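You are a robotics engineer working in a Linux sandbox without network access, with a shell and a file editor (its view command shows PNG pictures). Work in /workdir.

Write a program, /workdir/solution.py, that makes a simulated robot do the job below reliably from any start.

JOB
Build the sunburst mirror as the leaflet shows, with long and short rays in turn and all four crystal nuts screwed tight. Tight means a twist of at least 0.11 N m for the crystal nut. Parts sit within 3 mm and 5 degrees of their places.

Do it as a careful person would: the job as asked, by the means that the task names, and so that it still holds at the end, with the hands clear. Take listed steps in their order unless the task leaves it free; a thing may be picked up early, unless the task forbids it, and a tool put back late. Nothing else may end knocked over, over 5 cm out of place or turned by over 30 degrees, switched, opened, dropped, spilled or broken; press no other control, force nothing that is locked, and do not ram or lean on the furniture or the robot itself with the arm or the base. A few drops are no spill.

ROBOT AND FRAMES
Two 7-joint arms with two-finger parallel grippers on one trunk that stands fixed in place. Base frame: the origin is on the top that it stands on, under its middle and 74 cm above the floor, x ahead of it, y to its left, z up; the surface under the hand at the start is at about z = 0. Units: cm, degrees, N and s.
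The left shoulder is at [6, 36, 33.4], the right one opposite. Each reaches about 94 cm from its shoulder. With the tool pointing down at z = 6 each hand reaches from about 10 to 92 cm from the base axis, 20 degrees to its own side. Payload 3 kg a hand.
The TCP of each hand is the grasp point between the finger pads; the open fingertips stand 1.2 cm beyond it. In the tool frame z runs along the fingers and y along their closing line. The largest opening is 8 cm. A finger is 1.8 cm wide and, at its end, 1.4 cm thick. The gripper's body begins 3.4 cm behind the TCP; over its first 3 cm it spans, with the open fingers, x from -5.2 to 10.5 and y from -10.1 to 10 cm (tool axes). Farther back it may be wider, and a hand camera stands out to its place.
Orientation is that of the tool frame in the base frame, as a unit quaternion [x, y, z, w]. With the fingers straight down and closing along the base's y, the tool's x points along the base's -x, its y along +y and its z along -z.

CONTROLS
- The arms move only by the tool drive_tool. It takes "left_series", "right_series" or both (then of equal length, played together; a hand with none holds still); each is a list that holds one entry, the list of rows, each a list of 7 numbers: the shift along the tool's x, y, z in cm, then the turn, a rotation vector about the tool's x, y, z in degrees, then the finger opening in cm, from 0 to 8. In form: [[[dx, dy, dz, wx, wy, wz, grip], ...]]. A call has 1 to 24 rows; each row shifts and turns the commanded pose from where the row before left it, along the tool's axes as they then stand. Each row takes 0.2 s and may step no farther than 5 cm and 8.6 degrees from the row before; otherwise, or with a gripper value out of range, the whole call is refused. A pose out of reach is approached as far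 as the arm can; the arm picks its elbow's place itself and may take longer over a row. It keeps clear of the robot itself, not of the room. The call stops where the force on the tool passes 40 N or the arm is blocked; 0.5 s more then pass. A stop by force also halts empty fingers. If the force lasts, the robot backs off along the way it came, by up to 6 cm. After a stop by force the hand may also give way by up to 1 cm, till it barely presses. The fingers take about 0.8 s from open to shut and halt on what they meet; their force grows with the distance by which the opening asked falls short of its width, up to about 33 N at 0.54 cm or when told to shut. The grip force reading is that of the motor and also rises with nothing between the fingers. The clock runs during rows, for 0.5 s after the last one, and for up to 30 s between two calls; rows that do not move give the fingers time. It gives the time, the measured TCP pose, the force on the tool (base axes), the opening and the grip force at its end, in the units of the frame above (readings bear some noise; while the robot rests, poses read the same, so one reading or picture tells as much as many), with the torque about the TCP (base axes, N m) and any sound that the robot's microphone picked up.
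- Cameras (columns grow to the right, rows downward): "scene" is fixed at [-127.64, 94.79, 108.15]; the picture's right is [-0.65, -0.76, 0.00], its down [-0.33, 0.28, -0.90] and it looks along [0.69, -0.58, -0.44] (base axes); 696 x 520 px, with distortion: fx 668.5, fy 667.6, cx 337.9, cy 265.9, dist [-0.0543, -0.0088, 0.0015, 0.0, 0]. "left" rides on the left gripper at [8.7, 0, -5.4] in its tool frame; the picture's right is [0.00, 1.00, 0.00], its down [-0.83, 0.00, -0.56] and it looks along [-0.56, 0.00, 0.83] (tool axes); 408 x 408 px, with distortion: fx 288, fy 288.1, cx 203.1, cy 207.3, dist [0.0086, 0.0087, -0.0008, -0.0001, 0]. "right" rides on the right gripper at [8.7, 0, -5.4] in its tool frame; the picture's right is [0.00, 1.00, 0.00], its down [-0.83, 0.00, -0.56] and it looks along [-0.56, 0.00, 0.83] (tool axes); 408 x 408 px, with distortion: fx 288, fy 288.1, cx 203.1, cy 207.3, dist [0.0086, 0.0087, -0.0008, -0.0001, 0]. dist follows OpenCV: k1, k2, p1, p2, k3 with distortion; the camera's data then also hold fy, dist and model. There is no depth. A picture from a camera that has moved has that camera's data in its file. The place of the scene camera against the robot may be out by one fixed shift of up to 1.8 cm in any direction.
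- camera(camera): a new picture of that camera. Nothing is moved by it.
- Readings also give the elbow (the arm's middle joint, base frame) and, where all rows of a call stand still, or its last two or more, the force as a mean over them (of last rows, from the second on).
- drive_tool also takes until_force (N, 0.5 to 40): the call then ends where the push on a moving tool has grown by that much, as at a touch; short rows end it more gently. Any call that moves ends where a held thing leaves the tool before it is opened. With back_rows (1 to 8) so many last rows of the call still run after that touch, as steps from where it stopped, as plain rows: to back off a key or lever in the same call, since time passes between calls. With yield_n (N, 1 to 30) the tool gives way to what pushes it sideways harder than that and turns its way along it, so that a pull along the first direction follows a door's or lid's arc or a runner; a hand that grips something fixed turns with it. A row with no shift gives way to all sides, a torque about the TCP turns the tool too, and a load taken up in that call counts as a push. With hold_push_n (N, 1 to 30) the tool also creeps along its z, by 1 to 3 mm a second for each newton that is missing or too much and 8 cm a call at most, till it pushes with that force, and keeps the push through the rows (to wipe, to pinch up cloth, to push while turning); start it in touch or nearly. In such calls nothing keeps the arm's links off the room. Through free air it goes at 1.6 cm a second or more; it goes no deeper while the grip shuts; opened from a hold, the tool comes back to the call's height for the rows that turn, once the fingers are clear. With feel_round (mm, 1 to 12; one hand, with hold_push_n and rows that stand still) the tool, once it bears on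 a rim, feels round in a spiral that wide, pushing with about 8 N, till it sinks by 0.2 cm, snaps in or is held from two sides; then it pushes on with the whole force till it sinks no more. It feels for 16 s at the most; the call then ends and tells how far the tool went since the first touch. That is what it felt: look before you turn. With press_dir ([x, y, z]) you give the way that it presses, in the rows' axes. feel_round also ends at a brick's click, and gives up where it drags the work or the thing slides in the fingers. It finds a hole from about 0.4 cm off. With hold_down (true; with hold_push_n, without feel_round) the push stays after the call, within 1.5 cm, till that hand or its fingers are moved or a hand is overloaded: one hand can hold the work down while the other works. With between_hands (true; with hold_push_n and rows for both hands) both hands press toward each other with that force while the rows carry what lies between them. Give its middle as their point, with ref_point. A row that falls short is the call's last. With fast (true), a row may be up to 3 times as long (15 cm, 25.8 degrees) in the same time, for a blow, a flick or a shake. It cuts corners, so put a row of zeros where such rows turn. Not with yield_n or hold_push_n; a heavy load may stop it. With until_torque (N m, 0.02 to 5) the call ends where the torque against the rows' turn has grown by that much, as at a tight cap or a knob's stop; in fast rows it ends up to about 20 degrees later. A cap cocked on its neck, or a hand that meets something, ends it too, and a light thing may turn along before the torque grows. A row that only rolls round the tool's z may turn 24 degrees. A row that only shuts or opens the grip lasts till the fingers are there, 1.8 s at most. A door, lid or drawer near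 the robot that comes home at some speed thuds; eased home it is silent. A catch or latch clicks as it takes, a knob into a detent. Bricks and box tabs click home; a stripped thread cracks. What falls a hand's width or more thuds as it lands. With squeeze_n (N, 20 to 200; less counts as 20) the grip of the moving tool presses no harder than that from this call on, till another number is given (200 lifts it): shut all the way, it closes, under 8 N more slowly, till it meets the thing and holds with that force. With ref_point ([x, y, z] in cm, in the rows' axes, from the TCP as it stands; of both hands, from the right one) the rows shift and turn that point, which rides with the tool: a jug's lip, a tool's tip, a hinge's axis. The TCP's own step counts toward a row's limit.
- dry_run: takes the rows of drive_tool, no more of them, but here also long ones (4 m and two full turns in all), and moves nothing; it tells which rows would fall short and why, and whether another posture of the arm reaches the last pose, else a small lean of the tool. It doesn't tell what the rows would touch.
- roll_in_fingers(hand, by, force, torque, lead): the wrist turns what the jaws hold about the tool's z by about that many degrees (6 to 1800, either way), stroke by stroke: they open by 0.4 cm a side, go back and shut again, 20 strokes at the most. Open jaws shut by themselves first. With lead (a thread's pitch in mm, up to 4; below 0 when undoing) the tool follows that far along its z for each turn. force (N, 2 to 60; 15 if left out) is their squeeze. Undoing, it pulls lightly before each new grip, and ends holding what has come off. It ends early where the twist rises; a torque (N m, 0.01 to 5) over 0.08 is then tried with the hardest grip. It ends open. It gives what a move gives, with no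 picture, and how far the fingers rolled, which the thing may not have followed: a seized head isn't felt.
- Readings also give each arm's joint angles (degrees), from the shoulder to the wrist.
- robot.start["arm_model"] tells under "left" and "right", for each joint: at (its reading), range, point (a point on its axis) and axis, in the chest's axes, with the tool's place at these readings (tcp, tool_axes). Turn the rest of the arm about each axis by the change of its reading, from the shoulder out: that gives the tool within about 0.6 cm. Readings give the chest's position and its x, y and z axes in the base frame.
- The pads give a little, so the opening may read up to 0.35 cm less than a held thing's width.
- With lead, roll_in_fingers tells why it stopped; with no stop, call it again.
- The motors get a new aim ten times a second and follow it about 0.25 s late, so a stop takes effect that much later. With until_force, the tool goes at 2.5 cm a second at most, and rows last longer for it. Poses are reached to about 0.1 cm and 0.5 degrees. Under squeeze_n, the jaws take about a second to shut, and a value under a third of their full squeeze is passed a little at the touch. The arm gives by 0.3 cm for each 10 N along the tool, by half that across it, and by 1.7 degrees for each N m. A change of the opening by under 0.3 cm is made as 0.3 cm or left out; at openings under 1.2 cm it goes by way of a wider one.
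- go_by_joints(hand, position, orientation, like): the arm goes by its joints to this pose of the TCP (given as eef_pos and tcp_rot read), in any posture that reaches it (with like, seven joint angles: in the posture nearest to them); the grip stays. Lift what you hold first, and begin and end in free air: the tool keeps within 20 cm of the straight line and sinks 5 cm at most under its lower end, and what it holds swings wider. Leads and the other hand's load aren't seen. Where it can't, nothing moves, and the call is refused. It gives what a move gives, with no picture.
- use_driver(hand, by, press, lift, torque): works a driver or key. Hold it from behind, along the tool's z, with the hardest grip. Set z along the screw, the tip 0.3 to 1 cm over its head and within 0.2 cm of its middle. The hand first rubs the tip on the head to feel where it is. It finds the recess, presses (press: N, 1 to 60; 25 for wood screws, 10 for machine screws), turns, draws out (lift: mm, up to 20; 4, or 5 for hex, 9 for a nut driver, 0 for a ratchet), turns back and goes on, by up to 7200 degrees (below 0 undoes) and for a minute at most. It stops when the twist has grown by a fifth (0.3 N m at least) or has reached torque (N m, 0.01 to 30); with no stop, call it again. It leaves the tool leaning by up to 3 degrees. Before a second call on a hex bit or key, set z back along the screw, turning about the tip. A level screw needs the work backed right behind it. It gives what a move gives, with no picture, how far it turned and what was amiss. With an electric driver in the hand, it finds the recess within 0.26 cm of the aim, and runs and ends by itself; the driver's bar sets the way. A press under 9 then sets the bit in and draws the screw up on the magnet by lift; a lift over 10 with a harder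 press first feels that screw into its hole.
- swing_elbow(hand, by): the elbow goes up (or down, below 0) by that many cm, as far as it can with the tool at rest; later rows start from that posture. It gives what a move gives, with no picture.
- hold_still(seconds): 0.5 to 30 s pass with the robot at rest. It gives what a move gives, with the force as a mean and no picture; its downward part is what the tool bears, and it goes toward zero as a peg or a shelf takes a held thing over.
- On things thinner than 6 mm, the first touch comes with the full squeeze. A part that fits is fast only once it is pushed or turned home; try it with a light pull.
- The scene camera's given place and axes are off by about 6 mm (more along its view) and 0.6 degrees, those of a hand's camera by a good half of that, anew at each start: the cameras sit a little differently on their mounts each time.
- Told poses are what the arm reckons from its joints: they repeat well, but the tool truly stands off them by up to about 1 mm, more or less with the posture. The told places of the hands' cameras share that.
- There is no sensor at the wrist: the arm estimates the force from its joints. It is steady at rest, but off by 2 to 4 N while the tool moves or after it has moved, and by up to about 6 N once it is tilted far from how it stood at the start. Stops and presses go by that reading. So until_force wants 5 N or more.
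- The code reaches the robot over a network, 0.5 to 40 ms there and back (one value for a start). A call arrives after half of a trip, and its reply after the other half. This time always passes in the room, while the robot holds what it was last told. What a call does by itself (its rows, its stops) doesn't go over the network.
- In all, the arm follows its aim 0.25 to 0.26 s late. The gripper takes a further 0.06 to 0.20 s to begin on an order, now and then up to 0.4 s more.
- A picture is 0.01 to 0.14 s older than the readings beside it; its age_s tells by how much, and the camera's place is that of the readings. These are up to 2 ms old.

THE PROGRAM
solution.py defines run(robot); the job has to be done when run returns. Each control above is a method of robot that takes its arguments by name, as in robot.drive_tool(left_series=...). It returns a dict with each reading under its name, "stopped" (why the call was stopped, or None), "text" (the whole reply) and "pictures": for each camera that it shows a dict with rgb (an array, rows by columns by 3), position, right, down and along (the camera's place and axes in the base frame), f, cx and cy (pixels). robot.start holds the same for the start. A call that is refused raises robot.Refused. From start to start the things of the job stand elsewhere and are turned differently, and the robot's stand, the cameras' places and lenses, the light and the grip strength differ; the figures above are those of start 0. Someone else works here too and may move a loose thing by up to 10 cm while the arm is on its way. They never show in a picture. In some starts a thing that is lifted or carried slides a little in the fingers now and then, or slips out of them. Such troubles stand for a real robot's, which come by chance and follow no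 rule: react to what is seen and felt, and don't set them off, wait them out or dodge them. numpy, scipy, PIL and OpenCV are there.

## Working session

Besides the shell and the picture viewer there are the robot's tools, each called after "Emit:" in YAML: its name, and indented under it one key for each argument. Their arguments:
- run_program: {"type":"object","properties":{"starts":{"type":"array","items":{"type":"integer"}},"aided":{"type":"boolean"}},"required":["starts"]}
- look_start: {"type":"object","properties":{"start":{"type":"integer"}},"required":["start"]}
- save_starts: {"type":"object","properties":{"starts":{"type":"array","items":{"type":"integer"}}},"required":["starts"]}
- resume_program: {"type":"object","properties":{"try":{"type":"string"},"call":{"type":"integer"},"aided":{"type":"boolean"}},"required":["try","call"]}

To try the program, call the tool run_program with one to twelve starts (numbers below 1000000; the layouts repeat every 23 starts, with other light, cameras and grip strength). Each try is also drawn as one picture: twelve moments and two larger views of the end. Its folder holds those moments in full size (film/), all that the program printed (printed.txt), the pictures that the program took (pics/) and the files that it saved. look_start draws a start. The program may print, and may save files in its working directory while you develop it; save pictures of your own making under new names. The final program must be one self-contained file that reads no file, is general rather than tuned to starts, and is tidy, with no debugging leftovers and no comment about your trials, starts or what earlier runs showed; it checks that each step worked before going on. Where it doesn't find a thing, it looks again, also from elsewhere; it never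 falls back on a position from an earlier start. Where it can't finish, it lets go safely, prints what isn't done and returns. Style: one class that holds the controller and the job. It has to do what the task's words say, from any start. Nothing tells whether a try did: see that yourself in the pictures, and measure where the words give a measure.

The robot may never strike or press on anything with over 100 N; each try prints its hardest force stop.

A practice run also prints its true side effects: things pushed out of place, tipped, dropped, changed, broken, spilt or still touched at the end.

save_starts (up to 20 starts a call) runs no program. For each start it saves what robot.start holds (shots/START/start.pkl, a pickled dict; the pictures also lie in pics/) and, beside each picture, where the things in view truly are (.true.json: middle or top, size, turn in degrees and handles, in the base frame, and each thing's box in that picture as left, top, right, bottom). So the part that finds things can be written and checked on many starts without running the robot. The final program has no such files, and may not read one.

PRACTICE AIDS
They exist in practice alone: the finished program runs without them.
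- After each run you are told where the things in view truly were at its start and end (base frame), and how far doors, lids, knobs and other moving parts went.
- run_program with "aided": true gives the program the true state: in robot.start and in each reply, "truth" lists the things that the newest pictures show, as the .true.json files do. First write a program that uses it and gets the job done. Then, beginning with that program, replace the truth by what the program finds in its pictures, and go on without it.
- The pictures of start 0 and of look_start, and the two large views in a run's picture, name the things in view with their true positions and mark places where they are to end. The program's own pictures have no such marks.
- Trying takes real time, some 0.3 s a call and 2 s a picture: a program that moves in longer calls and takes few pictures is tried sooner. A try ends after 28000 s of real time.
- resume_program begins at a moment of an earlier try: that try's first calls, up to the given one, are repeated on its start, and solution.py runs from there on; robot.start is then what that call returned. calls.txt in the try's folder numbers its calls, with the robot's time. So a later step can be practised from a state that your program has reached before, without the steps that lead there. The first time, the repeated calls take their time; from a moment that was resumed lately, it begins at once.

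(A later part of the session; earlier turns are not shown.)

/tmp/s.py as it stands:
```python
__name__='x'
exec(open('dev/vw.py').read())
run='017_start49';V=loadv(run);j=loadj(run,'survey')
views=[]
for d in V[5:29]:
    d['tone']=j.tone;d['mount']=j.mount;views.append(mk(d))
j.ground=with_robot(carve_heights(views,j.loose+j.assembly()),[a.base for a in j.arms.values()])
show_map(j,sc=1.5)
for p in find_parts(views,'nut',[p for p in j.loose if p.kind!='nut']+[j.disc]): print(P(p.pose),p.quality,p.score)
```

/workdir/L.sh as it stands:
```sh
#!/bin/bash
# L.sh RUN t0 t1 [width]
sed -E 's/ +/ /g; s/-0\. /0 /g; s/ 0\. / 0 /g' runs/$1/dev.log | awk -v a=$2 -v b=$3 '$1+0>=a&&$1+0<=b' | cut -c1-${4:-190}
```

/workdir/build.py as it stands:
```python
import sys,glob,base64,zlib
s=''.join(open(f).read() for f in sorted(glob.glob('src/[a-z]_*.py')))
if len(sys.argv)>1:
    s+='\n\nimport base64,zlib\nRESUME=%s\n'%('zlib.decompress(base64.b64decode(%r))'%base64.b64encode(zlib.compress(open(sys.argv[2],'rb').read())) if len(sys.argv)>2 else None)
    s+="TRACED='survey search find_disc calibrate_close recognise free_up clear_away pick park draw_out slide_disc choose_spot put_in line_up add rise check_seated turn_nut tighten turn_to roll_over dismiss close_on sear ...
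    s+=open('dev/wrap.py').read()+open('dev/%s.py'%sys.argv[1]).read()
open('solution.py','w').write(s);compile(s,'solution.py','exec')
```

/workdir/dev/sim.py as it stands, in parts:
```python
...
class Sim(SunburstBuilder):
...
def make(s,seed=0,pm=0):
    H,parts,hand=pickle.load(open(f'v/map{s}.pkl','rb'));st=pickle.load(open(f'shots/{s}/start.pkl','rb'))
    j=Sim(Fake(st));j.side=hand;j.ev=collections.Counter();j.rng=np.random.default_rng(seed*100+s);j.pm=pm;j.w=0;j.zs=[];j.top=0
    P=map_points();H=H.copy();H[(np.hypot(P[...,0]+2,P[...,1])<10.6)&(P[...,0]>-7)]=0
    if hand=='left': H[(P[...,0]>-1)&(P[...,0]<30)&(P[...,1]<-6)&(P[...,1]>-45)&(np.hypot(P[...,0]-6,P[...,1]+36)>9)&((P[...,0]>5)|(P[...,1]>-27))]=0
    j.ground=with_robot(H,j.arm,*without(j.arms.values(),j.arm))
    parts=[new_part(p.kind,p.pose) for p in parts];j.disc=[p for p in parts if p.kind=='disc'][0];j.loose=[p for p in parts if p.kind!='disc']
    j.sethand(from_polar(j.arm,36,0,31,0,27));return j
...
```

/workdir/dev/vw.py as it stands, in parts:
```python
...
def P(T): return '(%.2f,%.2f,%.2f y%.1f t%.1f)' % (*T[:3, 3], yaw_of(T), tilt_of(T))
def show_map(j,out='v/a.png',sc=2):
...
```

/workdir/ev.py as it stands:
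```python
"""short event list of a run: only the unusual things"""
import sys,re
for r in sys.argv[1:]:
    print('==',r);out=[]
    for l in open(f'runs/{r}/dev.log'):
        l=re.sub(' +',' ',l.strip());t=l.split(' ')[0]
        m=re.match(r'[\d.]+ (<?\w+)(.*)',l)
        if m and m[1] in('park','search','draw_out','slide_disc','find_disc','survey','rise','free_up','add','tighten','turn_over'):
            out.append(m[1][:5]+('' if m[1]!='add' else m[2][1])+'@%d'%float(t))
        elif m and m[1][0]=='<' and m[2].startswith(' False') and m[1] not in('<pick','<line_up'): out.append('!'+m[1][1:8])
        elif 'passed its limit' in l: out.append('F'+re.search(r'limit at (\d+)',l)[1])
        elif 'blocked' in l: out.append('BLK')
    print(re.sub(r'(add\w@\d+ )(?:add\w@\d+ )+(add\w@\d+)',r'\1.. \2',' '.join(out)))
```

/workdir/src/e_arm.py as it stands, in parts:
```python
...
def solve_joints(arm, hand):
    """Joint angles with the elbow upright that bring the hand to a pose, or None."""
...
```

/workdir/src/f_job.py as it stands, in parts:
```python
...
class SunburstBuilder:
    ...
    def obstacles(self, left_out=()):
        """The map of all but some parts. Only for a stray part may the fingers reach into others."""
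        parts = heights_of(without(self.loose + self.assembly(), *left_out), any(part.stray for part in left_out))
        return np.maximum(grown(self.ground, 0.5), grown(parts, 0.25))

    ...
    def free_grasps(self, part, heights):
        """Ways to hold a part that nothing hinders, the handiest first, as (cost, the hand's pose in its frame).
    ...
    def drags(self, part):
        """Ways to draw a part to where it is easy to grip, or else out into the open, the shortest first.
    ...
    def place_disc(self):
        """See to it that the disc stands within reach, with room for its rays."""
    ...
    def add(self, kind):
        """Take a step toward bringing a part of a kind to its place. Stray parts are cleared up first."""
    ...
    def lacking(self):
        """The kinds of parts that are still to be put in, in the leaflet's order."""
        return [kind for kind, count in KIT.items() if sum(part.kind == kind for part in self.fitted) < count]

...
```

```bash
cd /workdir && export OMP_NUM_THREADS=1 OPENBLAS_NUM_THREADS=1 && cat > /tmp/b.py <<'E'
__name__='x'
exec(open('dev/vw.py').read())
exec(open('dev/sim.py').read())
j=make(2,3,0.15)
try:
    j.place_disc()
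    for _ in range(80):
        if j.lacking(): j.add(j.lacking()[0])
except RuntimeError as e: print(e)
p=j.last;print(P(p.pose),getattr(p,'moved',0))
show_map(j)
print('with',[(round(c),P(g)) for c,g in list(j.free_grasps(p,j.obstacles([p])))[:3]])
Sim.has_room=lambda s,pl: solve_joints(s.arm,pl) is not None
print('without',[(round(c),P(g)) for c,g in list(j.free_grasps(p,j.obstacles([p])))[:3]], len(list(itertools.islice(j.drags(p),5))))
E
python /tmp/b.py
```

```text
a short ray lies where it can't be reached
(68.51,-7.69,0.00 y80.0 t0.0) 1
with []
without [] 0
```

View /workdir/v/a.png

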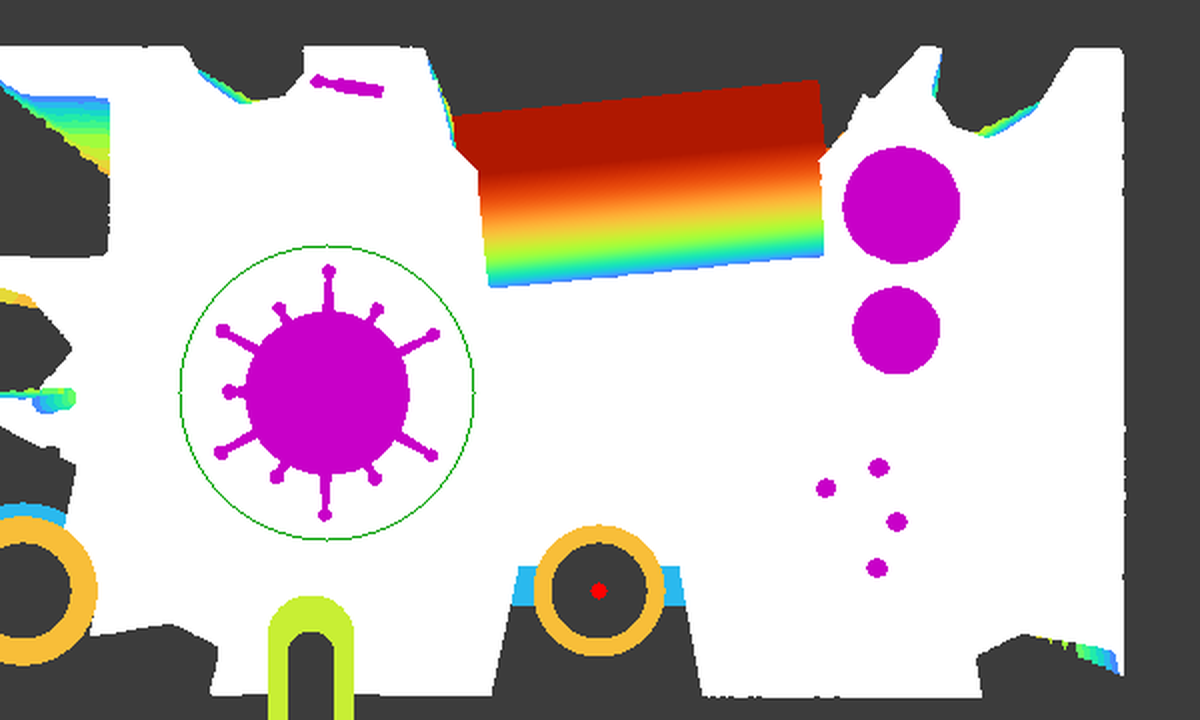

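```bash
cd /workdir && tail -5 /tmp/sim_new.txt | awk '{print $1,$2,$3,$(NF-1),$NF}'; python build.py m5 && rm -rf /tmp/src_bak11 && cp -r src /tmp/src_bak11 && python -c "import ast;ast.parse(open('solution.py').read())"
```

```text
15 r 18 15s ok
16 l 18 17s ok
17 l 18 26s ok
18 r 18 13s ok
19 r 18 13s ok
```

Emit:
run_program:
  starts: [236,237,238,239,240,241,242,243,244,245,246,247]

```text
start 236: the program ran to its end; ended at 1816 s after 836 calls; force stops 0; side effects: none; picture: runs/045_start236/film.png
truly, at the start (base frame, cm): backing disc middle [25.2, -33.5, 1.7], turned -76.0 degrees; long gold ray middle [15.5, -9.1, 0.6], turned 127.0 degrees; short silver ray middle [23.1, -12.2, 0.6], turned 86.0 degrees; long gold ray middle [27.7, -11.6, 0.6], turned 88.0 degrees; short silver ray middle [32.0, -10.6, 0.6], turned 93.0 degrees; long gold ray middle [37.0, -11.1, 0.6], turned 97.0 degrees; short silver ray middle [42.3, -4.7, 0.6], turned 103.0 degrees; long gold ray middle [7.8, -54.3, 0.6], turned -71.0 degrees; short silver ray middle [27.6, -57.1, 0.6], turned -71.0 degrees; long gold ray middle [16.2, -57.7, 0.6], turned -80.0 degrees; short silver ray middle [32.2, -56.9, 0.6], turned -90.0 degrees; long gold ray middle [35.9, -54.7, 0.6], turned -84.0 degrees; short silver ray middle [40.1, -52.7, 0.6], turned -98.0 degrees; gold-rimmed mirror middle [35.4, -74.4, 0.8], turned -97.0 degrees; copper bezel middle [41.8, 10.9, 0.8], turned -96.0 degrees; crystal nut middle [8.4, -70.4, 1.6], turned -63.0 degrees
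truly, at the end (base frame, cm): backing disc middle [40.9, 5.0, 1.7], turned -35.0 degrees; long gold ray middle [31.0, 6.0, 1.2], turned 174.0 degrees; short silver ray middle [34.0, 9.9, 1.2], turned 144.0 degrees; long gold ray middle [36.7, 14.1, 1.2], turned 115.0 degrees; short silver ray middle [41.8, 13.5, 1.2], turned 85.0 degrees; long gold ray middle [46.8, 13.2, 1.2], turned 55.0 degrees; short silver ray middle [48.7, 8.5, 1.2], turned 25.0 degrees; long gold ray middle [35.2, -3.2, 1.2], turned -125.0 degrees; short silver ray middle [33.2, 1.5, 1.2], turned -156.0 degrees; long gold ray middle [50.9, 4.1, 1.2], turned -6.0 degrees; short silver ray middle [47.9, 0.1, 1.2], turned -35.0 degrees; long gold ray middle [45.1, -4.1, 1.2], turned -66.0 degrees; short silver ray middle [40.2, -3.5, 1.2], turned -95.0 degrees; gold-rimmed mirror middle [41.0, 4.9, 2.6], turned -14.0 degrees; copper bezel middle [41.0, 5.1, 2.9], turned -126.0 degrees; crystal nut middle [42.9, 10.3, 4.1], turned -17.0 degrees
t 1816.4 fitted 18 cpu 53

start 237: the program ran to its end; ended at 1728 s after 783 calls; force stops 0; side effects: none; picture: runs/045_start237/film.png
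truly, at the start (base frame, cm): backing disc middle [30.7, -29.1, 1.7], turned -108.0 degrees; long gold ray middle [7.9, -15.4, 0.6], turned 74.0 degrees; short silver ray middle [16.4, -9.5, 0.6], turned 67.0 degrees; long gold ray middle [28.3, -8.4, 0.6], turned 93.0 degrees; short silver ray middle [33.9, -10.2, 0.6], turned 95.0 degrees; long gold ray middle [37.8, -7.6, 0.6], turned 90.0 degrees; short silver ray middle [41.3, -9.5, 0.6], turned 88.0 degrees; long gold ray middle [16.5, -59.9, 0.6], turned -82.0 degrees; short silver ray middle [21.8, -56.7, 0.6], turned -85.0 degrees; long gold ray middle [27.7, -55.9, 0.6], turned -94.0 degrees; short silver ray middle [31.5, -53.5, 0.6], turned -92.0 degrees; long gold ray middle [37.3, -56.9, 0.6], turned -82.0 degrees; short silver ray middle [46.4, -58.6, 0.6], turned -93.0 degrees; gold-rimmed mirror middle [43.1, -74.4, 0.8], turned -116.0 degrees; copper bezel middle [35.8, 9.4, 0.8], turned -114.0 degrees; crystal nut middle [7.4, -60.4, 1.6], turned -108.0 degrees
truly, at the end (base frame, cm): backing disc middle [35.8, 3.0, 1.7], turned -114.0 degrees; long gold ray middle [27.6, -2.9, 1.2], turned -144.0 degrees; short silver ray middle [40.8, -4.0, 1.2], turned -54.0 degrees; long gold ray middle [43.9, 8.9, 1.2], turned 36.0 degrees; short silver ray middle [39.3, 10.8, 1.2], turned 66.0 degrees; long gold ray middle [34.8, 13.0, 1.2], turned 96.0 degrees; short silver ray middle [30.8, 9.9, 1.2], turned 126.0 degrees; long gold ray middle [26.6, 7.1, 1.2], turned 156.0 degrees; short silver ray middle [32.3, -4.8, 1.2], turned -114.0 degrees; long gold ray middle [36.8, -7.0, 1.2], turned -85.0 degrees; short silver ray middle [27.2, 2.2, 1.2], turned -175.0 degrees; long gold ray middle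 [44.9, -1.2, 1.2], turned -24.0 degrees; short silver ray middle [44.3, 3.8, 1.2], turned 5.0 degrees; gold-rimmed mirror middle [35.8, 3.0, 2.6], turned -22.0 degrees; copper bezel middle [35.7, 3.1, 2.9], turned 155.0 degrees; crystal nut middle [41.4, 2.0, 4.1], turned -40.0 degrees
t 1727.5 fitted 18 cpu 43

start 238: the program ran to its end; ended at 1808 s after 825 calls; force stops 0; side effects: none; picture: runs/045_start238/film.png
truly, at the start (base frame, cm): backing disc middle [30.5, -28.9, 1.7], turned -108.0 degrees; long gold ray middle [6.3, -14.9, 0.6], turned 85.0 degrees; short silver ray middle [15.3, -8.5, 0.6], turned 100.0 degrees; long gold ray middle [26.4, -6.0, 0.6], turned 92.0 degrees; short silver ray middle [32.1, -7.5, 0.6], turned 86.0 degrees; long gold ray middle [36.2, -6.1, 0.6], turned 92.0 degrees; short silver ray middle [43.7, -7.5, 0.6], turned 68.0 degrees; long gold ray middle [15.3, -57.6, 0.6], turned -120.0 degrees; short silver ray middle [23.1, -58.9, 0.6], turned -76.0 degrees; long gold ray middle [28.2, -57.9, 0.6], turned -81.0 degrees; short silver ray middle [32.2, -56.9, 0.6], turned -90.0 degrees; long gold ray middle [35.3, -57.8, 0.6], turned -89.0 degrees; short silver ray middle [42.9, -47.6, 0.6], turned -119.0 degrees; gold-rimmed mirror middle [41.4, -74.7, 0.8], turned -119.0 degrees; copper bezel middle [32.4, 11.5, 0.8], turned -73.0 degrees; crystal nut middle [9.9, -66.4, 1.6], turned -113.0 degrees
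truly, at the end (base frame, cm): backing disc middle [26.2, 0.7, 1.7], turned -95.0 degrees; long gold ray middle [17.0, -3.4, 1.2], turned -155.0 degrees; short silver ray middle [22.7, 8.5, 1.2], turned 115.0 degrees; long gold ray middle [35.3, 4.9, 1.2], turned 25.0 degrees; short silver ray middle [31.2, 7.6, 1.2], turned 54.0 degrees; long gold ray middle [27.2, 10.7, 1.2], turned 84.0 degrees; short silver ray middle [21.2, -6.3, 1.2], turned -125.0 degrees; long gold ray middle [18.0, 6.5, 1.2], turned 144.0 degrees; short silver ray middle [29.8, -7.1, 1.2], turned -66.0 degrees; long gold ray middle [34.4, -5.1, 1.2], turned -35.0 degrees; short silver ray middle [17.7, 1.5, 1.2], turned 175.0 degrees; long gold ray middle [25.3, -9.3, 1.2], turned -95.0 degrees; short silver ray middle [34.7, -0.1, 1.2], turned -5.0 degrees; gold-rimmed mirror middle [26.3, 0.7, 2.6], turned -10.0 degrees; copper bezel middle [26.2, 0.6, 2.9], turned 175.0 degrees; crystal nut middle [27.1, -4.9, 4.1], turned -128.0 degrees
t 1808.5 fitted 18 cpu 51

start 239: the program ran to its end; ended at 1795 s after 814 calls; force stops 0; side effects: none; picture: runs/045_start239/film.png
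truly, at the start (base frame, cm): backing disc middle [25.0, -33.0, 1.7], turned -74.0 degrees; long gold ray middle [17.5, -11.2, 0.6], turned 76.0 degrees; short silver ray middle [23.2, -8.2, 0.6], turned 89.0 degrees; long gold ray middle [26.6, -11.9, 0.6], turned 88.0 degrees; short silver ray middle [30.3, -13.5, 0.6], turned 93.0 degrees; long gold ray middle [36.1, -4.2, 0.6], turned 97.0 degrees; short silver ray middle [41.0, -12.8, 0.6], turned 85.0 degrees; long gold ray middle [12.6, -56.5, 0.6], turned -53.0 degrees; short silver ray middle [21.2, -55.9, 0.6], turned -85.0 degrees; long gold ray middle [27.3, -60.9, 0.6], turned -90.0 degrees; short silver ray middle [30.9, -52.0, 0.6], turned -92.0 degrees; long gold ray middle [36.6, -53.9, 0.6], turned -100.0 degrees; short silver ray middle [41.8, -55.4, 0.6], turned -94.0 degrees; gold-rimmed mirror middle [38.2, -74.1, 0.8], turned -89.0 degrees; copper bezel middle [19.4, 10.8, 0.8], turned -81.0 degrees; crystal nut middle [16.1, -71.7, 1.6], turned -111.0 degrees
truly, at the end (base frame, cm): backing disc middle [26.5, 3.8, 1.7], turned -14.0 degrees; long gold ray middle [36.1, 6.5, 1.2], turned 16.0 degrees; short silver ray middle [24.1, 12.1, 1.2], turned 106.0 degrees; long gold ray middle [19.3, 10.8, 1.2], turned 135.0 degrees; short silver ray middle [32.4, 10.0, 1.2], turned 46.0 degrees; long gold ray middle [28.9, 13.6, 1.2], turned 76.0 degrees; short silver ray middle [20.6, -2.3, 1.2], turned -133.0 degrees; long gold ray middle [24.1, -5.9, 1.2], turned -104.0 degrees; short silver ray middle [18.2, 5.9, 1.2], turned 166.0 degrees; long gold ray middle [16.8, 1.1, 1.2], turned -165.0 degrees; short silver ray middle [28.8, -4.5, 1.2], turned -74.0 degrees; long gold ray middle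 [33.7, -3.2, 1.2], turned -44.0 degrees; short silver ray middle [34.7, 1.8, 1.2], turned -14.0 degrees; gold-rimmed mirror middle [26.5, 3.8, 2.6], turned 11.0 degrees; copper bezel middle [26.5, 3.8, 2.9], turned 166.0 degrees; crystal nut middle [32.2, 3.9, 4.1], turned -124.0 degrees
t 1795.4 fitted 18 cpu 48

start 240: the program ran to its end; ended at 1757 s after 792 calls; force stops 0; side effects: none; picture: runs/045_start240/film.png
truly, at the start (base frame, cm): backing disc middle [29.6, -43.0, 1.7], turned -68.0 degrees; long gold ray middle [18.6, -14.6, 0.6], turned 93.0 degrees; short silver ray middle [13.0, -19.8, 0.6], turned 63.0 degrees; long gold ray middle [28.1, -17.6, 0.6], turned 99.0 degrees; short silver ray middle [32.8, -17.5, 0.6], turned 87.0 degrees; long gold ray middle [37.4, -20.7, 0.6], turned 90.0 degrees; short silver ray middle [42.6, -23.7, 0.6], turned 81.0 degrees; long gold ray middle [8.8, -60.0, 0.6], turned -60.0 degrees; short silver ray middle [26.6, -63.2, 0.6], turned -112.0 degrees; long gold ray middle [16.3, -69.8, 0.6], turned -80.0 degrees; short silver ray middle [31.7, -65.8, 0.6], turned -94.0 degrees; long gold ray middle [36.6, -64.1, 0.6], turned -97.0 degrees; short silver ray middle [42.3, -66.5, 0.6], turned -76.0 degrees; gold-rimmed mirror middle [40.0, -85.7, 0.8], turned -95.0 degrees; copper bezel middle [35.5, 1.4, 0.8], turned -113.0 degrees; crystal nut middle [10.8, -70.4, 1.6], turned -75.0 degrees
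truly, at the end (base frame, cm): backing disc middle [38.6, -9.4, 1.7], turned -27.0 degrees; long gold ray middle [28.5, -10.0, 1.2], turned -177.0 degrees; short silver ray middle [31.1, -5.5, 1.2], turned 152.0 degrees; long gold ray middle [33.2, -1.0, 1.2], turned 123.0 degrees; short silver ray middle [45.8, -4.8, 1.2], turned 33.0 degrees; long gold ray middle [43.2, -0.5, 1.2], turned 63.0 degrees; short silver ray middle [46.2, -13.3, 1.2], turned -27.0 degrees; long gold ray middle [34.1, -18.4, 1.2], turned -117.0 degrees; short silver ray middle [39.0, -18.0, 1.2], turned -88.0 degrees; long gold ray middle [48.7, -8.9, 1.2], turned 3.0 degrees; short silver ray middle [38.2, -0.9, 1.2], turned 92.0 degrees; long gold ray middle [44.1, -17.9, 1.2], turned -57.0 degrees; short silver ray middle [31.5, -14.0, 1.2], turned -147.0 degrees; gold-rimmed mirror middle [38.7, -9.5, 2.6], turned -7.0 degrees; copper bezel middle [38.7, -9.5, 2.9], turned -118.0 degrees; crystal nut middle [44.2, -10.6, 4.1], turned -80.0 degrees
t 1757.0 fitted 18 cpu 50

start 241: the program ran to its end; ended at 1860 s after 870 calls; force stops 0; side effects: none; picture: runs/045_start241/film.png
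truly, at the start (base frame, cm): backing disc middle [27.7, -45.3, 1.7], turned -112.0 degrees; long gold ray middle [11.0, -19.3, 0.6], turned 118.0 degrees; short silver ray middle [21.8, -17.9, 0.6], turned 89.0 degrees; long gold ray middle [28.6, -21.4, 0.6], turned 92.0 degrees; short silver ray middle [32.7, -19.1, 0.6], turned 95.0 degrees; long gold ray middle [36.9, -21.3, 0.6], turned 85.0 degrees; short silver ray middle [41.2, -21.1, 0.6], turned 88.0 degrees; long gold ray middle [9.0, -64.6, 0.6], turned -70.0 degrees; short silver ray middle [16.8, -65.5, 0.6], turned -75.0 degrees; long gold ray middle [26.8, -68.1, 0.6], turned -87.0 degrees; short silver ray middle [36.0, -66.0, 0.6], turned -105.0 degrees; long gold ray middle [44.9, -69.3, 0.6], turned -96.0 degrees; short silver ray middle [40.4, -65.7, 0.6], turned -87.0 degrees; gold-rimmed mirror middle [48.2, -83.6, 0.8], turned -103.0 degrees; copper bezel middle [28.6, 0.0, 0.8], turned -51.0 degrees; crystal nut middle [29.6, -80.3, 1.6], turned -58.0 degrees
truly, at the end (base frame, cm): backing disc middle [27.1, -0.3, 1.7], turned -103.0 degrees; long gold ray middle [24.8, -10.1, 1.2], turned -103.0 degrees; short silver ray middle [32.9, 6.0, 1.2], turned 47.0 degrees; long gold ray middle [29.4, 9.5, 1.2], turned 77.0 degrees; short silver ray middle [24.6, 7.9, 1.2], turned 106.0 degrees; long gold ray middle [19.8, 6.6, 1.2], turned 136.0 degrees; short silver ray middle [21.2, -6.5, 1.2], turned -133.0 degrees; long gold ray middle [17.4, -3.2, 1.2], turned -163.0 degrees; short silver ray middle [18.7, 1.7, 1.2], turned 167.0 degrees; long gold ray middle [36.7, 2.6, 1.2], turned 17.0 degrees; short silver ray middle [29.5, -8.5, 1.2], turned -73.0 degrees; long gold ray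 middle [34.4, -7.1, 1.2], turned -43.0 degrees; short silver ray middle [35.4, -2.2, 1.2], turned -14.0 degrees; gold-rimmed mirror middle [27.0, -0.2, 2.6], turned 2.0 degrees; copper bezel middle [27.0, -0.3, 2.9], turned -103.0 degrees; crystal nut middle [21.4, -0.4, 4.1], turned 124.0 degrees
t 1860.4 fitted 18 cpu 52

start 242: the program ran to its end; ended at 1890 s after 932 calls; force stops 0; side effects: none; picture: runs/045_start242/film.png
truly, at the start (base frame, cm): backing disc middle [30.9, -42.7, 1.7], turned -77.0 degrees; long gold ray middle [15.1, -22.8, 0.6], turned 72.0 degrees; short silver ray middle [22.2, -19.1, 0.6], turned 93.0 degrees; long gold ray middle [27.7, -21.2, 0.6], turned 98.0 degrees; short silver ray middle [32.0, -16.2, 0.6], turned 96.0 degrees; long gold ray middle [35.6, -17.5, 0.6], turned 90.0 degrees; short silver ray middle [41.4, -21.6, 0.6], turned 77.0 degrees; long gold ray middle [10.0, -62.7, 0.6], turned -62.0 degrees; short silver ray middle [21.3, -63.3, 0.6], turned -88.0 degrees; long gold ray middle [17.2, -69.7, 0.6], turned -85.0 degrees; short silver ray middle [30.1, -68.3, 0.6], turned -95.0 degrees; long gold ray middle [36.0, -62.8, 0.6], turned -90.0 degrees; short silver ray middle [40.7, -69.8, 0.6], turned -96.0 degrees; gold-rimmed mirror middle [43.7, -83.2, 0.8], turned -91.0 degrees; copper bezel middle [24.9, 2.3, 0.8], turned -109.0 degrees; crystal nut middle [8.3, -80.2, 1.6], turned -61.0 degrees
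truly, at the end (base frame, cm): backing disc middle [43.0, -3.6, 1.7], turned -30.0 degrees; long gold ray middle [38.0, -12.3, 1.2], turned -119.0 degrees; short silver ray middle [35.5, -7.9, 1.2], turned -150.0 degrees; long gold ray middle [48.1, -12.2, 1.2], turned -60.0 degrees; short silver ray middle [50.3, 0.8, 1.2], turned 30.0 degrees; long gold ray middle [48.0, 5.2, 1.2], turned 60.0 degrees; short silver ray middle [50.4, -7.8, 1.2], turned -30.0 degrees; long gold ray middle [33.0, -3.6, 1.2], turned 180.0 degrees; short silver ray middle [35.5, 0.7, 1.2], turned 150.0 degrees; long gold ray middle [38.0, 5.1, 1.2], turned 120.0 degrees; short silver ray middle [43.0, 5.0, 1.2], turned 90.0 degrees; long gold ray middle [53.1, -3.5, 1.2], turned 1.0 degrees; short silver ray middle [43.0, -12.1, 1.2], turned -90.0 degrees; gold-rimmed mirror middle [43.0, -3.6, 2.6], turned -7.0 degrees; copper bezel middle [43.0, -3.7, 2.9], turned -120.0 degrees; crystal nut middle [41.5, -9.1, 4.1], turned 132.0 degrees
t 1889.5 fitted 18 cpu 64

start 243: the program ran to its end; ended at 1870 s after 934 calls; force stops 0; side effects: none; picture: runs/045_start243/film.png
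truly, at the start (base frame, cm): backing disc middle [30.9, -32.1, 1.7], turned -102.0 degrees; long gold ray middle [18.1, -6.8, 0.6], turned 71.0 degrees; short silver ray middle [11.5, -20.3, 0.6], turned 57.0 degrees; long gold ray middle [26.8, -7.2, 0.6], turned 94.0 degrees; short silver ray middle [32.2, -14.1, 0.6], turned 69.0 degrees; long gold ray middle [47.4, -11.8, 0.6], turned 98.0 degrees; short silver ray middle [38.1, -11.5, 0.6], turned 76.0 degrees; long gold ray middle [9.9, -56.2, 0.6], turned -69.0 degrees; short silver ray middle [22.7, -57.5, 0.6], turned -90.0 degrees; long gold ray middle [17.2, -54.3, 0.6], turned -108.0 degrees; short silver ray middle [32.5, -54.1, 0.6], turned -94.0 degrees; long gold ray middle [36.7, -57.6, 0.6], turned -92.0 degrees; short silver ray middle [41.9, -51.0, 0.6], turned -97.0 degrees; gold-rimmed mirror middle [35.3, -72.6, 0.8], turned -74.0 degrees; copper bezel middle [37.9, 11.9, 0.8], turned -125.0 degrees; crystal nut middle [27.1, -60.7, 1.6], turned -79.0 degrees
truly, at the end (base frame, cm): backing disc middle [37.0, -4.9, 1.7], turned -134.0 degrees; long gold ray middle [44.3, -11.8, 1.2], turned -43.0 degrees; short silver ray middle [28.7, -2.9, 1.2], turned 166.0 degrees; long gold ray middle [39.3, 5.0, 1.2], turned 77.0 degrees; short silver ray middle [45.3, -7.0, 1.2], turned -13.0 degrees; long gold ray middle [46.7, -1.9, 1.2], turned 19.0 degrees; short silver ray middle [42.9, 1.4, 1.2], turned 49.0 degrees; long gold ray middle [27.3, -7.7, 1.2], turned -164.0 degrees; short silver ray middle [34.6, 3.4, 1.2], turned 106.0 degrees; long gold ray middle [29.7, 2.0, 1.2], turned 136.0 degrees; short silver ray middle [39.4, -13.1, 1.2], turned -74.0 degrees; long gold ray middle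 [34.6, -14.7, 1.2], turned -104.0 degrees; short silver ray middle [31.0, -11.2, 1.2], turned -134.0 degrees; gold-rimmed mirror middle [37.1, -4.9, 2.6], turned 1.0 degrees; copper bezel middle [36.9, -4.9, 2.9], turned -134.0 degrees; crystal nut middle [39.8, 0.1, 4.1], turned 26.0 degrees
RuntimeError: the nuts would not get tight
t 1869.5 fitted 18 cpu 60

start 244: the program ran to its end; ended at 1404 s after 951 calls; force stops 0; side effects: none; picture: runs/045_start244/film.png
truly, at the start (base frame, cm): backing disc middle [28.0, -36.4, 1.7], turned -123.0 degrees; long gold ray middle [8.9, -10.6, 0.6], turned 88.0 degrees; long gold ray middle [15.5, -8.6, 0.6], turned 120.0 degrees; long gold ray middle [49.3, -13.2, 0.6], turned 116.0 degrees; short silver ray middle [38.6, -11.5, 0.6], turned 89.0 degrees; long gold ray middle [15.1, -61.2, 0.6], turned -71.0 degrees; short silver ray middle [21.8, -58.4, 0.6], turned -76.0 degrees; long gold ray middle [27.7, -58.0, 0.6], turned -89.0 degrees; short silver ray middle [32.7, -57.4, 0.6], turned -88.0 degrees; long gold ray middle [36.8, -60.7, 0.6], turned -95.0 degrees; short silver ray middle [42.8, -61.5, 0.6], turned -103.0 degrees; gold-rimmed mirror middle [37.7, -77.8, 0.8], turned -120.0 degrees; copper bezel middle [28.3, 13.7, 0.8], turned -60.0 degrees; crystal nut middle [13.2, -71.9, 1.6], turned -106.0 degrees; crystal nut middle [20.3, -72.0, 1.6], turned -108.0 degrees; crystal nut middle [26.5, -68.7, 1.6], turned -92.0 degrees
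truly, at the end (base frame, cm): backing disc middle [57.0, -12.6, 1.7], turned -137.0 degrees; long gold ray middle [53.9, -22.1, 1.4], turned -110.0 degrees; short silver ray middle [63.3, -6.7, 1.2], turned 43.0 degrees; long gold ray middle [60.0, -3.0, 1.2], turned 73.0 degrees; short silver ray middle [65.3, -15.2, 1.2], turned -18.0 degrees; long gold ray middle [66.8, -10.3, 1.2], turned 13.0 degrees; short silver ray middle [55.2, -4.3, 1.2], turned 103.0 degrees; long gold ray middle [47.2, -14.9, 1.2], turned -167.0 degrees; short silver ray middle [48.9, -10.1, 1.2], turned 163.0 degrees; long gold ray middle [50.1, -5.2, 1.2], turned 133.0 degrees; short silver ray middle [58.9, -21.0, 1.2], turned -77.0 degrees; long gold ray middle [63.9, -20.0, 1.2], turned -47.0 degrees; short silver ray middle [50.8, -18.4, 1.2], turned -138.0 degrees; gold-rimmed mirror middle [57.1, -12.7, 2.7], turned -49.0 degrees; copper bezel middle [57.1, -12.6, 3.0], turned -137.0 degrees; crystal nut middle [13.2, -71.9, 1.6], turned -106.0 degrees
RuntimeError: a nut would not go in
t 1404.1 fitted 16 cpu 62

start 245: the program ran to its end; ended at 1922 s after 849 calls; force stops 0; side effects: none; picture: runs/045_start245/film.png
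truly, at the start (base frame, cm): backing disc middle [25.6, -33.6, 1.7], turned -109.0 degrees; long gold ray middle [9.2, -10.8, 0.6], turned 84.0 degrees; long gold ray middle [19.7, -7.3, 0.6], turned 90.0 degrees; short silver ray middle [31.6, -12.8, 0.6], turned 89.0 degrees; long gold ray middle [36.2, -8.4, 0.6], turned 90.0 degrees; short silver ray middle [40.1, -4.3, 0.6], turned 95.0 degrees; long gold ray middle [6.6, -52.1, 0.6], turned -69.0 degrees; short silver ray middle [16.5, -59.8, 0.6], turned -83.0 degrees; long gold ray middle [28.0, -56.4, 0.6], turned -101.0 degrees; short silver ray middle [33.7, -53.3, 0.6], turned -92.0 degrees; long gold ray middle [37.4, -58.8, 0.6], turned -87.0 degrees; short silver ray middle [41.5, -44.8, 0.6], turned -93.0 degrees; gold-rimmed mirror middle [40.9, -74.6, 0.8], turned -95.0 degrees; copper bezel middle [25.0, 11.8, 0.8], turned -80.0 degrees; crystal nut middle [6.1, -67.1, 1.6], turned -56.0 degrees; crystal nut middle [23.8, -66.0, 1.6], turned -81.0 degrees
truly, at the end (base frame, cm): backing disc middle [22.9, 10.3, 1.7], turned -101.0 degrees; long gold ray middle [13.3, 7.1, 1.2], turned -162.0 degrees; short silver ray middle [28.5, 16.7, 1.2], turned 49.0 degrees; long gold ray middle [30.5, 3.7, 1.2], turned -41.0 degrees; short silver ray middle [31.3, 8.7, 1.2], turned -11.0 degrees; long gold ray middle [24.9, 20.2, 1.2], turned 79.0 degrees; short silver ray middle [20.2, 18.4, 1.2], turned 109.0 degrees; long gold ray middle [20.9, 0.5, 1.2], turned -102.0 degrees; short silver ray middle [14.5, 12.0, 1.2], turned 169.0 degrees; long gold ray middle [15.3, 16.9, 1.2], turned 139.0 degrees; short silver ray middle [25.6, 2.2, 1.2], turned -71.0 degrees; long gold ray middle [32.5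, 13.6, 1.2], turned 18.0 degrees; short silver ray middle [17.2, 3.8, 1.2], turned -131.0 degrees; gold-rimmed mirror middle [22.9, 10.3, 2.6], turned 13.0 degrees; copper bezel middle [22.8, 10.3, 2.9], turned -102.0 degrees; crystal nut middle [23.2, 4.6, 4.1], turned -73.0 degrees
t 1922.0 fitted 18 cpu 58

start 246: the program ran to its end; ended at 1819 s after 886 calls; force stops 0; side effects: none; picture: runs/045_start246/film.png
truly, at the start (base frame, cm): backing disc middle [31.3, 19.6, 1.7], turned -78.0 degrees; long gold ray middle [12.3, 47.5, 0.6], turned 117.0 degrees; short silver ray middle [20.2, 48.7, 0.6], turned 112.0 degrees; long gold ray middle [28.0, 47.3, 0.6], turned 83.0 degrees; short silver ray middle [35.0, 38.5, 0.6], turned 94.0 degrees; long gold ray middle [36.5, 50.7, 0.6], turned 94.0 degrees; short silver ray middle [41.7, 50.9, 0.6], turned 102.0 degrees; long gold ray middle [18.6, -0.2, 0.6], turned -85.0 degrees; short silver ray middle [23.8, -2.4, 0.6], turned -89.0 degrees; long gold ray middle [27.4, -3.7, 0.6], turned -86.0 degrees; short silver ray middle [31.4, -6.0, 0.6], turned -86.0 degrees; long gold ray middle [37.5, -6.6, 0.6], turned -92.0 degrees; gold-rimmed mirror middle [39.8, -20.9, 0.8], turned -94.0 degrees; copper bezel middle [20.9, 66.0, 0.8], turned -71.0 degrees; crystal nut middle [15.7, -9.8, 1.6], turned -89.0 degrees; sunburst leaflet middle [55.7, 22.6, 13.3], turned -87.0 degrees
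truly, at the end (base frame, cm): backing disc middle [27.3, 0.5, 1.7], turned -110.0 degrees; long gold ray middle [20.8, 8.1, 1.2], turned 131.0 degrees; short silver ray middle [25.8, 8.9, 1.2], turned 101.0 degrees; long gold ray middle [17.4, -1.2, 1.2], turned -170.0 degrees; short silver ray middle [19.3, 3.5, 1.2], turned 160.0 degrees; long gold ray middle [30.7, 10.0, 1.2], turned 70.0 degrees; short silver ray middle [20.8, -5.0, 1.2], turned -140.0 degrees; long gold ray middle [24.0, -8.9, 1.2], turned -109.0 degrees; short silver ray middle [33.8, 6.0, 1.2], turned 41.0 degrees; long gold ray middle [37.2, 2.3, 1.2], turned 10.0 degrees; short silver ray middle [28.8, -7.9, 1.2], turned -80.0 degrees; long gold ray middle [33.8, -7.2, 1.2], turned -50.0 degrees; short silver ray middle [35.4, -2.4, 1.2], turned -20.0 degrees; gold-rimmed mirror middle [27.3, 0.6, 2.6], turned -87.0 degrees; copper bezel middle [27.3, 0.5, 2.9], turned 159.0 degrees; crystal nut middle [27.8, 6.2, 4.1], turned -7.0 degrees
t 1818.7 fitted 18 cpu 65

start 247: the program ran to its end; ended at 2055 s after 1021 calls; force stops 0; side effects: none; picture: runs/045_start247/film.png
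truly, at the start (base frame, cm): backing disc middle [27.8, 19.0, 1.7], turned -85.0 degrees; long gold ray middle [17.7, 38.7, 0.6], turned 98.0 degrees; short silver ray middle [22.4, 42.0, 0.6], turned 85.0 degrees; long gold ray middle [27.5, 43.5, 0.6], turned 89.0 degrees; short silver ray middle [31.4, 43.7, 0.6], turned 85.0 degrees; long gold ray middle [37.2, 45.6, 0.6], turned 88.0 degrees; short silver ray middle [42.8, 38.2, 0.6], turned 86.0 degrees; long gold ray middle [12.3, 3.5, 0.6], turned -100.0 degrees; short silver ray middle [19.8, -1.8, 0.6], turned -98.0 degrees; long gold ray middle [27.1, -3.8, 0.6], turned -83.0 degrees; short silver ray middle [32.8, -7.6, 0.6], turned -91.0 degrees; long gold ray middle [37.8, -5.8, 0.6], turned -89.0 degrees; short silver ray middle [42.7, -5.3, 0.6], turned -97.0 degrees; gold-rimmed mirror middle [38.0, -25.9, 0.8], turned -85.0 degrees; copper bezel middle [27.1, 63.2, 0.8], turned -119.0 degrees; crystal nut middle [15.4, -20.0, 1.6], turned -92.0 degrees
truly, at the end (base frame, cm): backing disc middle [34.2, -12.9, 1.7], turned -93.0 degrees; long gold ray middle [34.8, -2.9, 1.2], turned 87.0 degrees; short silver ray middle [30.4, -5.2, 1.2], turned 116.0 degrees; long gold ray middle [25.3, -17.4, 1.2], turned -153.0 degrees; short silver ray middle [38.9, -5.8, 1.2], turned 57.0 degrees; long gold ray middle [43.2, -8.4, 1.2], turned 27.0 degrees; short silver ray middle [25.7, -12.5, 1.2], turned 177.0 degrees; long gold ray middle [25.8, -7.4, 1.2], turned 147.0 degrees; short silver ray middle [38.0, -20.5, 1.2], turned -63.0 degrees; long gold ray middle [33.7, -23.0, 1.2], turned -93.0 degrees; short silver ray middle [42.7, -13.4, 1.2], turned -3.0 degrees; long gold ray middle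 [42.7, -18.5, 1.2], turned -33.0 degrees; short silver ray middle [29.5, -20.0, 1.2], turned -124.0 degrees; gold-rimmed mirror middle [34.3, -12.9, 2.6], turned -31.0 degrees; copper bezel middle [34.4, -13.0, 2.9], turned 176.0 degrees; crystal nut middle [33.1, -7.3, 4.1], turned 4.0 degrees
t 2055.0 fitted 18 cpu 75
```

```bash
cd /workdir && python ev.py 045_start243 045_start244 | cut -c1-2500; ./L.sh 045_start243 1440 1900 200 | grep -v " fit " | head -70
```

```text
== 045_start243
surve@8 park@78 park@97 park@115 rise@125 park@141 park@159 slide@169 find_@195 park@208 addl@234 !close_o searc@246 addl@249 .. addl@307 rise@307 addl@339 rise@339 park@359 addl@370 !sink addl@395 rise@395 park@418 addl@430 adds@452 rise@452 adds@486 adds@505 rise@505 adds@537 rise@537 adds@574 free_@575 draw_@575 searc@592 adds@595 park@604 adds@612 adds@631 rise@631 free_@644 draw_@644 searc@658 adds@661 addm@700 rise@700 addb@736 addn@756 rise@756 !turn_nu addn@934 rise@934 !turn_nu addn@1004 rise@1004 !turn_nu addn@1188 rise@1188 park@1208 addn@1215 !turn_nu tight@1387 !tighten tight@1439 !turn_nu !tighten tight@1450 !tighten tight@1487 !tighten tight@1529 tight@1548 !turn_nu !tighten tight@1557 !tighten tight@1577 !tighten tight@1602 tight@1623 !turn_nu !tighten tight@1632 tight@1649 tight@1667 tight@1686 !turn_nu !tighten tight@1695 !tighten tight@1715 !tighten tight@1747 find_@1752 !tighten tight@1756 !turn_nu !tighten tight@1767 tight@1785 tight@1804 tight@1822 !turn_nu !tighten tight@1831 tight@1848 rise@1867
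== 045_start244
surve@9 park@80 park@97 rise@107 park@125 slide@137 find_@169 addl@188 addl@214 rise@214 addl@248 addl@271 rise@271 addl@308 rise@308 park@327 addl@337 addl@360 rise@360 !close_o searc@381 addl@384 park@393 addl@404 .. adds@471 rise@471 adds@498 rise@498 adds@530 rise@530 adds@568 rise@568 free_@578 draw_@578 searc@591 adds@595 park@605 adds@615 searc@625 adds@628 addm@663 rise@663 addb@700 !measure park@714 find_@723 addb@728 addn@750 rise@750 !turn_nu addn@928 rise@928 !turn_nu addn@1095 rise@1095 park@1118 addn@1125 park@1131 addn@1138 park@1144 addn@1151 park@1158 addn@1164 park@1171 addn@1178 park@1184 addn@1191 park@1198 addn@1204 park@1211 addn@1218 park@1224 addn@1231 park@1238 addn@1244 park@1251 addn@1258 park@1264 addn@1271 park@1277 addn@1284 rise@1284 park@1301 addn@1308 park@1315 addn@1321 park@1328 addn@1335 park@1341 addn@1348 park@1354 addn@1361 park@1367 addn@1374 park@1381 addn@1388 park@1394 rise@1401
1442.7 .677 drive 14 (33.16,-2.28,8.95 y51.1 t0.3) w3.28 F [1.6, 0.0, -1.7] T -0.02 q [ 10 0 150 0 0] 
1442.7 look v159
1444.1 .679 drive 2 (33.14,-2.25,8.43 y51.6 t0.3) w3.28 F [-0.9, 2.2, 1.9] T -0.07 q [ 11 0 150 -1 0] 
1446.2 .680 drive 8 (33.12,-2.25,5.99 y51.1 t0.2) w3.28 F [-0.7, 0.0, 2.7] T -0.07 q [ 16 1 149 -1 1] 
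1446.2 turn_nut nut(33.12,-2.29,2.61 y163.1 t0.0) 3
1449.1 .681 roll_ (33.12,-2.25,5.98 y51.1 t0.2) w0.00 F [-0.6, 0.0, 2.7] T -0.07 q [ 16 1 149 -1 1] the jaws are shut, and hold nothing | fingers rolled: 0.0 strokes: 0 stopped: the jaws are shut, and
1449.1 <turn_nut False cpu0
1450.2 .682 drive 3 (33.11,-2.26,9.00 y51.1 t0.2) w3.40 F [-0.3, 0.8, -2.7] T 0.04 q [ 10 1 150 -1 1] 
1450.2 <tighten False cpu1
1450.2 tighten nut(40.24,1.51,2.60 y73.1 t0.0)
1451.4 .683 drive 3 (40.28,1.50,8.56 y47.4 t0.4) w3.40 F [-0.9, 1.0, -1.8] T -0.03 q [ 19 0 135 0 0] 
1451.4 look v160
1452.4 .685 drive 2 (40.28,1.50,8.14 y47.5 t0.2) w3.40 F [-0.7, 1.3, -0.5] T 0.11 q [ 20 0 136 0 0] 
1454.6 .686 drive 8 (40.23,1.45,5.60 y47.5 t0.3) w3.40 F [1.1, 1.4, 1.2] T -0.02 q [ 24 0 135 0 0] 
1454.6 turn_nut nut(40.25,1.56,2.63 y73.2 t0.0) 3
1486.4 .687 roll_ (40.25,1.50,5.47 y-8.1 t0.3) w3.34 F [-0.8, 1.0, 1.6] T -0.01 q [ 24 -8 135 8 50] the twist at the wrist rose to the torque asked for | fingers rolled: 235.0 strokes: 4 stopped: the 
1487.5 .688 drive 3 (40.22,1.45,8.46 y-8.1 t0.3) w3.34 F [1.9, 2.1, -1.9] T 0.04 q [ 20 -9 136 6 51] 
1487.5 <tighten False cpu0
1487.5 tighten nut(36.95,-9.35,2.64 y-106.8 t0.0)
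1489.7 .689 drive 8 (36.87,-9.36,8.61 y40.6 t0.1) w3.34 F [0.6, 2.0, -0.3] T -0.07 q [ 8 -2 154 1 -1] 
1489.7 look v161
1491.1 .691 drive 2 (36.88,-9.35,8.18 y40.6 t0.0) w3.34 F [0.2, 0.6, 0.1] T 0.0 q [ 9 -2 154 1 -1] 
1493.2 .692 drive 8 (36.94,-9.36,5.68 y40.6 t0.1) w3.34 F [-1.9, 0.7, 2.0] T 0.03 q [ 14 -1 154 2 -1] 
1493.2 turn_nut nut(36.87,-9.43,2.63 y-107.2 t0.0) 3
1528.4 .693 roll_ (36.83,-9.42,5.51 y49.5 t0.4) w3.38 F [0.1, 1.0, -1.6] T 0.06 q [ 14 -7 154 6 -13] the twist at the wrist rose to the torque asked for | fingers rolled: 333.0 strokes: 5 stopped: the
1529.6 .694 drive 3 (36.85,-9.43,8.51 y49.5 t0.5) w3.38 F [0.3, 0.5, -0.8] T 0.0 q [ 8 -9 155 3 -11] 
1529.6 <tighten False cpu0
1529.6 tighten nut(44.00,-5.68,2.63 y-17.2 t0.0)
1530.7 .695 drive 3 (43.97,-5.52,8.63 y38.9 t0.2) w3.38 F [-1.0, 1.0, -1.4] T -0.22 q [ 17 -9 140 6 -5] 
1530.7 look v162
1532.2 .697 drive 2 (44.00,-5.64,8.15 y38.9 t0.1) w3.38 F [-0.4, -1.0, 0.8] T 0.03 q [ 18 -9 140 7 -5] 
1534.3 .698 drive 8 (43.97,-5.69,5.60 y38.9 t0.4) w3.38 F [-0.8, 2.1, -0.3] T 0.0 q [ 22 -7 139 9 -7] 
1534.3 turn_nut nut(43.99,-5.59,2.65 y-17.1 t0.0) 3
1547.2 .699 roll_ (44.05,-5.78,5.61 y14.1 t0.2) w3.38 F [-0.5, 1.5, 2.0] T -0.02 q [ 22 -12 139 13 15] the twist at the wrist rose to the torque asked for | fingers rolled: 22.0 strokes: 2 stopped: th
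1548.3 .700 drive 3 (44.01,-5.83,8.62 y14.1 t0.2) w3.38 F [0.5, -1.2, -1.5] T 0.0 q [ 17 -14 140 10 17] 
1548.3 tighten nut(33.10,-2.25,2.66 y162.9 t0.0)
1550.1 .701 drive 6 (33.07,-2.19,8.95 y51.1 t0.2) w3.38 F [1.9, -0.4, 0.2] T -0.08 q [ 10 -5 150 3 -2] 
1550.1 look v163
1551.5 .703 drive 2 (33.17,-2.38,8.49 y51.0 t0.3) w3.38 F [-0.4, 1.2, 0.3] T 0.07 q [ 11 -5 150 3 -2] 
1553.6 .704 drive 8 (33.12,-2.37,5.86 y51.1 t0.1) w3.38 F [1.0, 0.3, -0.3] T -0.03 q [ 16 -3 149 4 -3] 
1553.6 turn_nut nut(33.09,-2.31,2.60 y162.8 t0.0) 3
1556.6 .705 roll_ (33.11,-2.37,5.86 y51.1 t0.1) w0.00 F [1.1, 0.3, -0.4] T -0.04 q [ 16 -3 149 4 -3] the jaws are shut, and hold nothing | fingers rolled: 0.0 strokes: 0 stopped: the jaws are shut, an
1556.6 <turn_nut False cpu0
1557.7 .706 drive 3 (33.10,-2.39,8.92 y51.1 t0.1) w3.40 F [1.8, 0.8, -1.9] T -0.08 q [ 10 -4 150 3 -2] 
1557.7 <tighten False cpu1
1557.7 tighten nut(40.22,1.45,2.60 y72.8 t0.0)
1558.8 .707 drive 3 (40.23,1.42,8.62 y47.6 t0.3) w3.40 F [-1.5, -1.4, -1.1] T -0.18 q [ 19 -5 136 3 -2] 
1558.8 look v164
1559.9 .709 drive 2 (40.21,1.38,8.14 y47.6 t0.3) w3.40 F [-0.8, 0.5, -0.3] T 0.11 q [ 20 -4 136 4 -3] 
1562.0 .710 drive 8 (40.20,1.27,5.63 y47.6 t0.1) w3.40 F [0.7, -0.4, 1.8] T 0.12 q [ 24 -4 135 4 -3] 
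1562.0 turn_nut nut(40.22,1.45,2.64 y73.3 t0.0) 3
1576.6 .711 roll_ (40.05,1.38,5.63 y-0.1 t0.3) w3.38 F [1.1, 1.6, 1.0] T -0.16 q [ 24 -12 135 13 38] the twist at the wrist rose to the torque asked for | fingers rolled: 41.0 strokes: 2 stopped: the 
1577.7 .712 drive 3 (40.09,1.31,8.58 y-0.0 t0.3) w3.38 F [-0.2, 1.6, -3.3] T -0.11 q [ 20 -14 136 11 40] 
1577.7 <tighten False cpu0
1577.7 tighten nut(36.94,-9.47,2.64 y-106.7 t0.0)
1579.8 .713 drive 8 (36.82,-9.56,8.70 y40.9 t0.2) w3.38 F [0.0, 2.7, -0.9] T -0.16 q [ 8 -10 155 4 -3] 
1579.8 look v165
1581.2 .715 drive 2 (36.82,-9.50,8.11 y40.7 t0.5) w3.38 F [0.3, -0.3, 2.2] T -0.1 q [ 9 -9 155 6 -5] 
1583.3 .716 drive 8 (36.89,-9.44,5.64 y40.7 t0.1) w3.38 F [2.0, 1.6, 0.3] T 0.05 q [ 14 -7 154 8 -6] 
1583.3 turn_nut nut(36.85,-9.59,2.64 y-107.2 t0.0) 3
1601.5 .717 roll_ (36.56,-9.65,5.47 y-77.7 t0.5) w3.20 F [1.2, 0.7, -2.5] T 0.01 q [ 16 -27 153 30 97] the twist at the wrist rose to the torque asked for | fingers rolled: 85.0 strokes: 3 stopped: th
1602.6 .718 drive 3 (36.55,-9.61,8.53 y-77.5 t0.5) w3.50 F [-0.2, -1.2, -0.9] T -0.11 q [ 10 -36 154 18 105] 
1602.6 <tighten False cpu0
1602.6 tighten nut(43.98,-5.82,2.64 y-17.2 t0.0)
1607.2 .719 drive 20 (43.96,-5.74,8.66 y38.5 t0.4) w3.50 F [-1.0, -1.7, -0.8] T 0.01 q [ 17 -13 140 10 -7] 
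1607.2 look v166
1608.5 .721 drive 2 (43.78,-6.25,8.16 y38.5 t0.3) w3.50 F [-0.7, 2.4, 2.5] T 0.03 q [ 18 -14 141 10 -7] 
1610.7 .722 drive 8 (43.78,-6.23,5.63 y38.5 t0.3) w3.50 F [-1.6, 1.0, -0.5] T 0.02 q [ 22 -11 140 12 -9] 
1610.7 turn_nut nut(43.95,-5.72,2.65 y-17.1 t0.0) 3
1622.4 .723 roll_ (43.80,-6.26,5.60 y34.6 t0.4) w3.40 F [-1.0, 0.6, -0.5] T 0.02 q [ 22 -11 140 13 -6] the twist at the wrist rose to the torque asked for | fingers rolled: 2.0 strokes: 2 stopped: the
```

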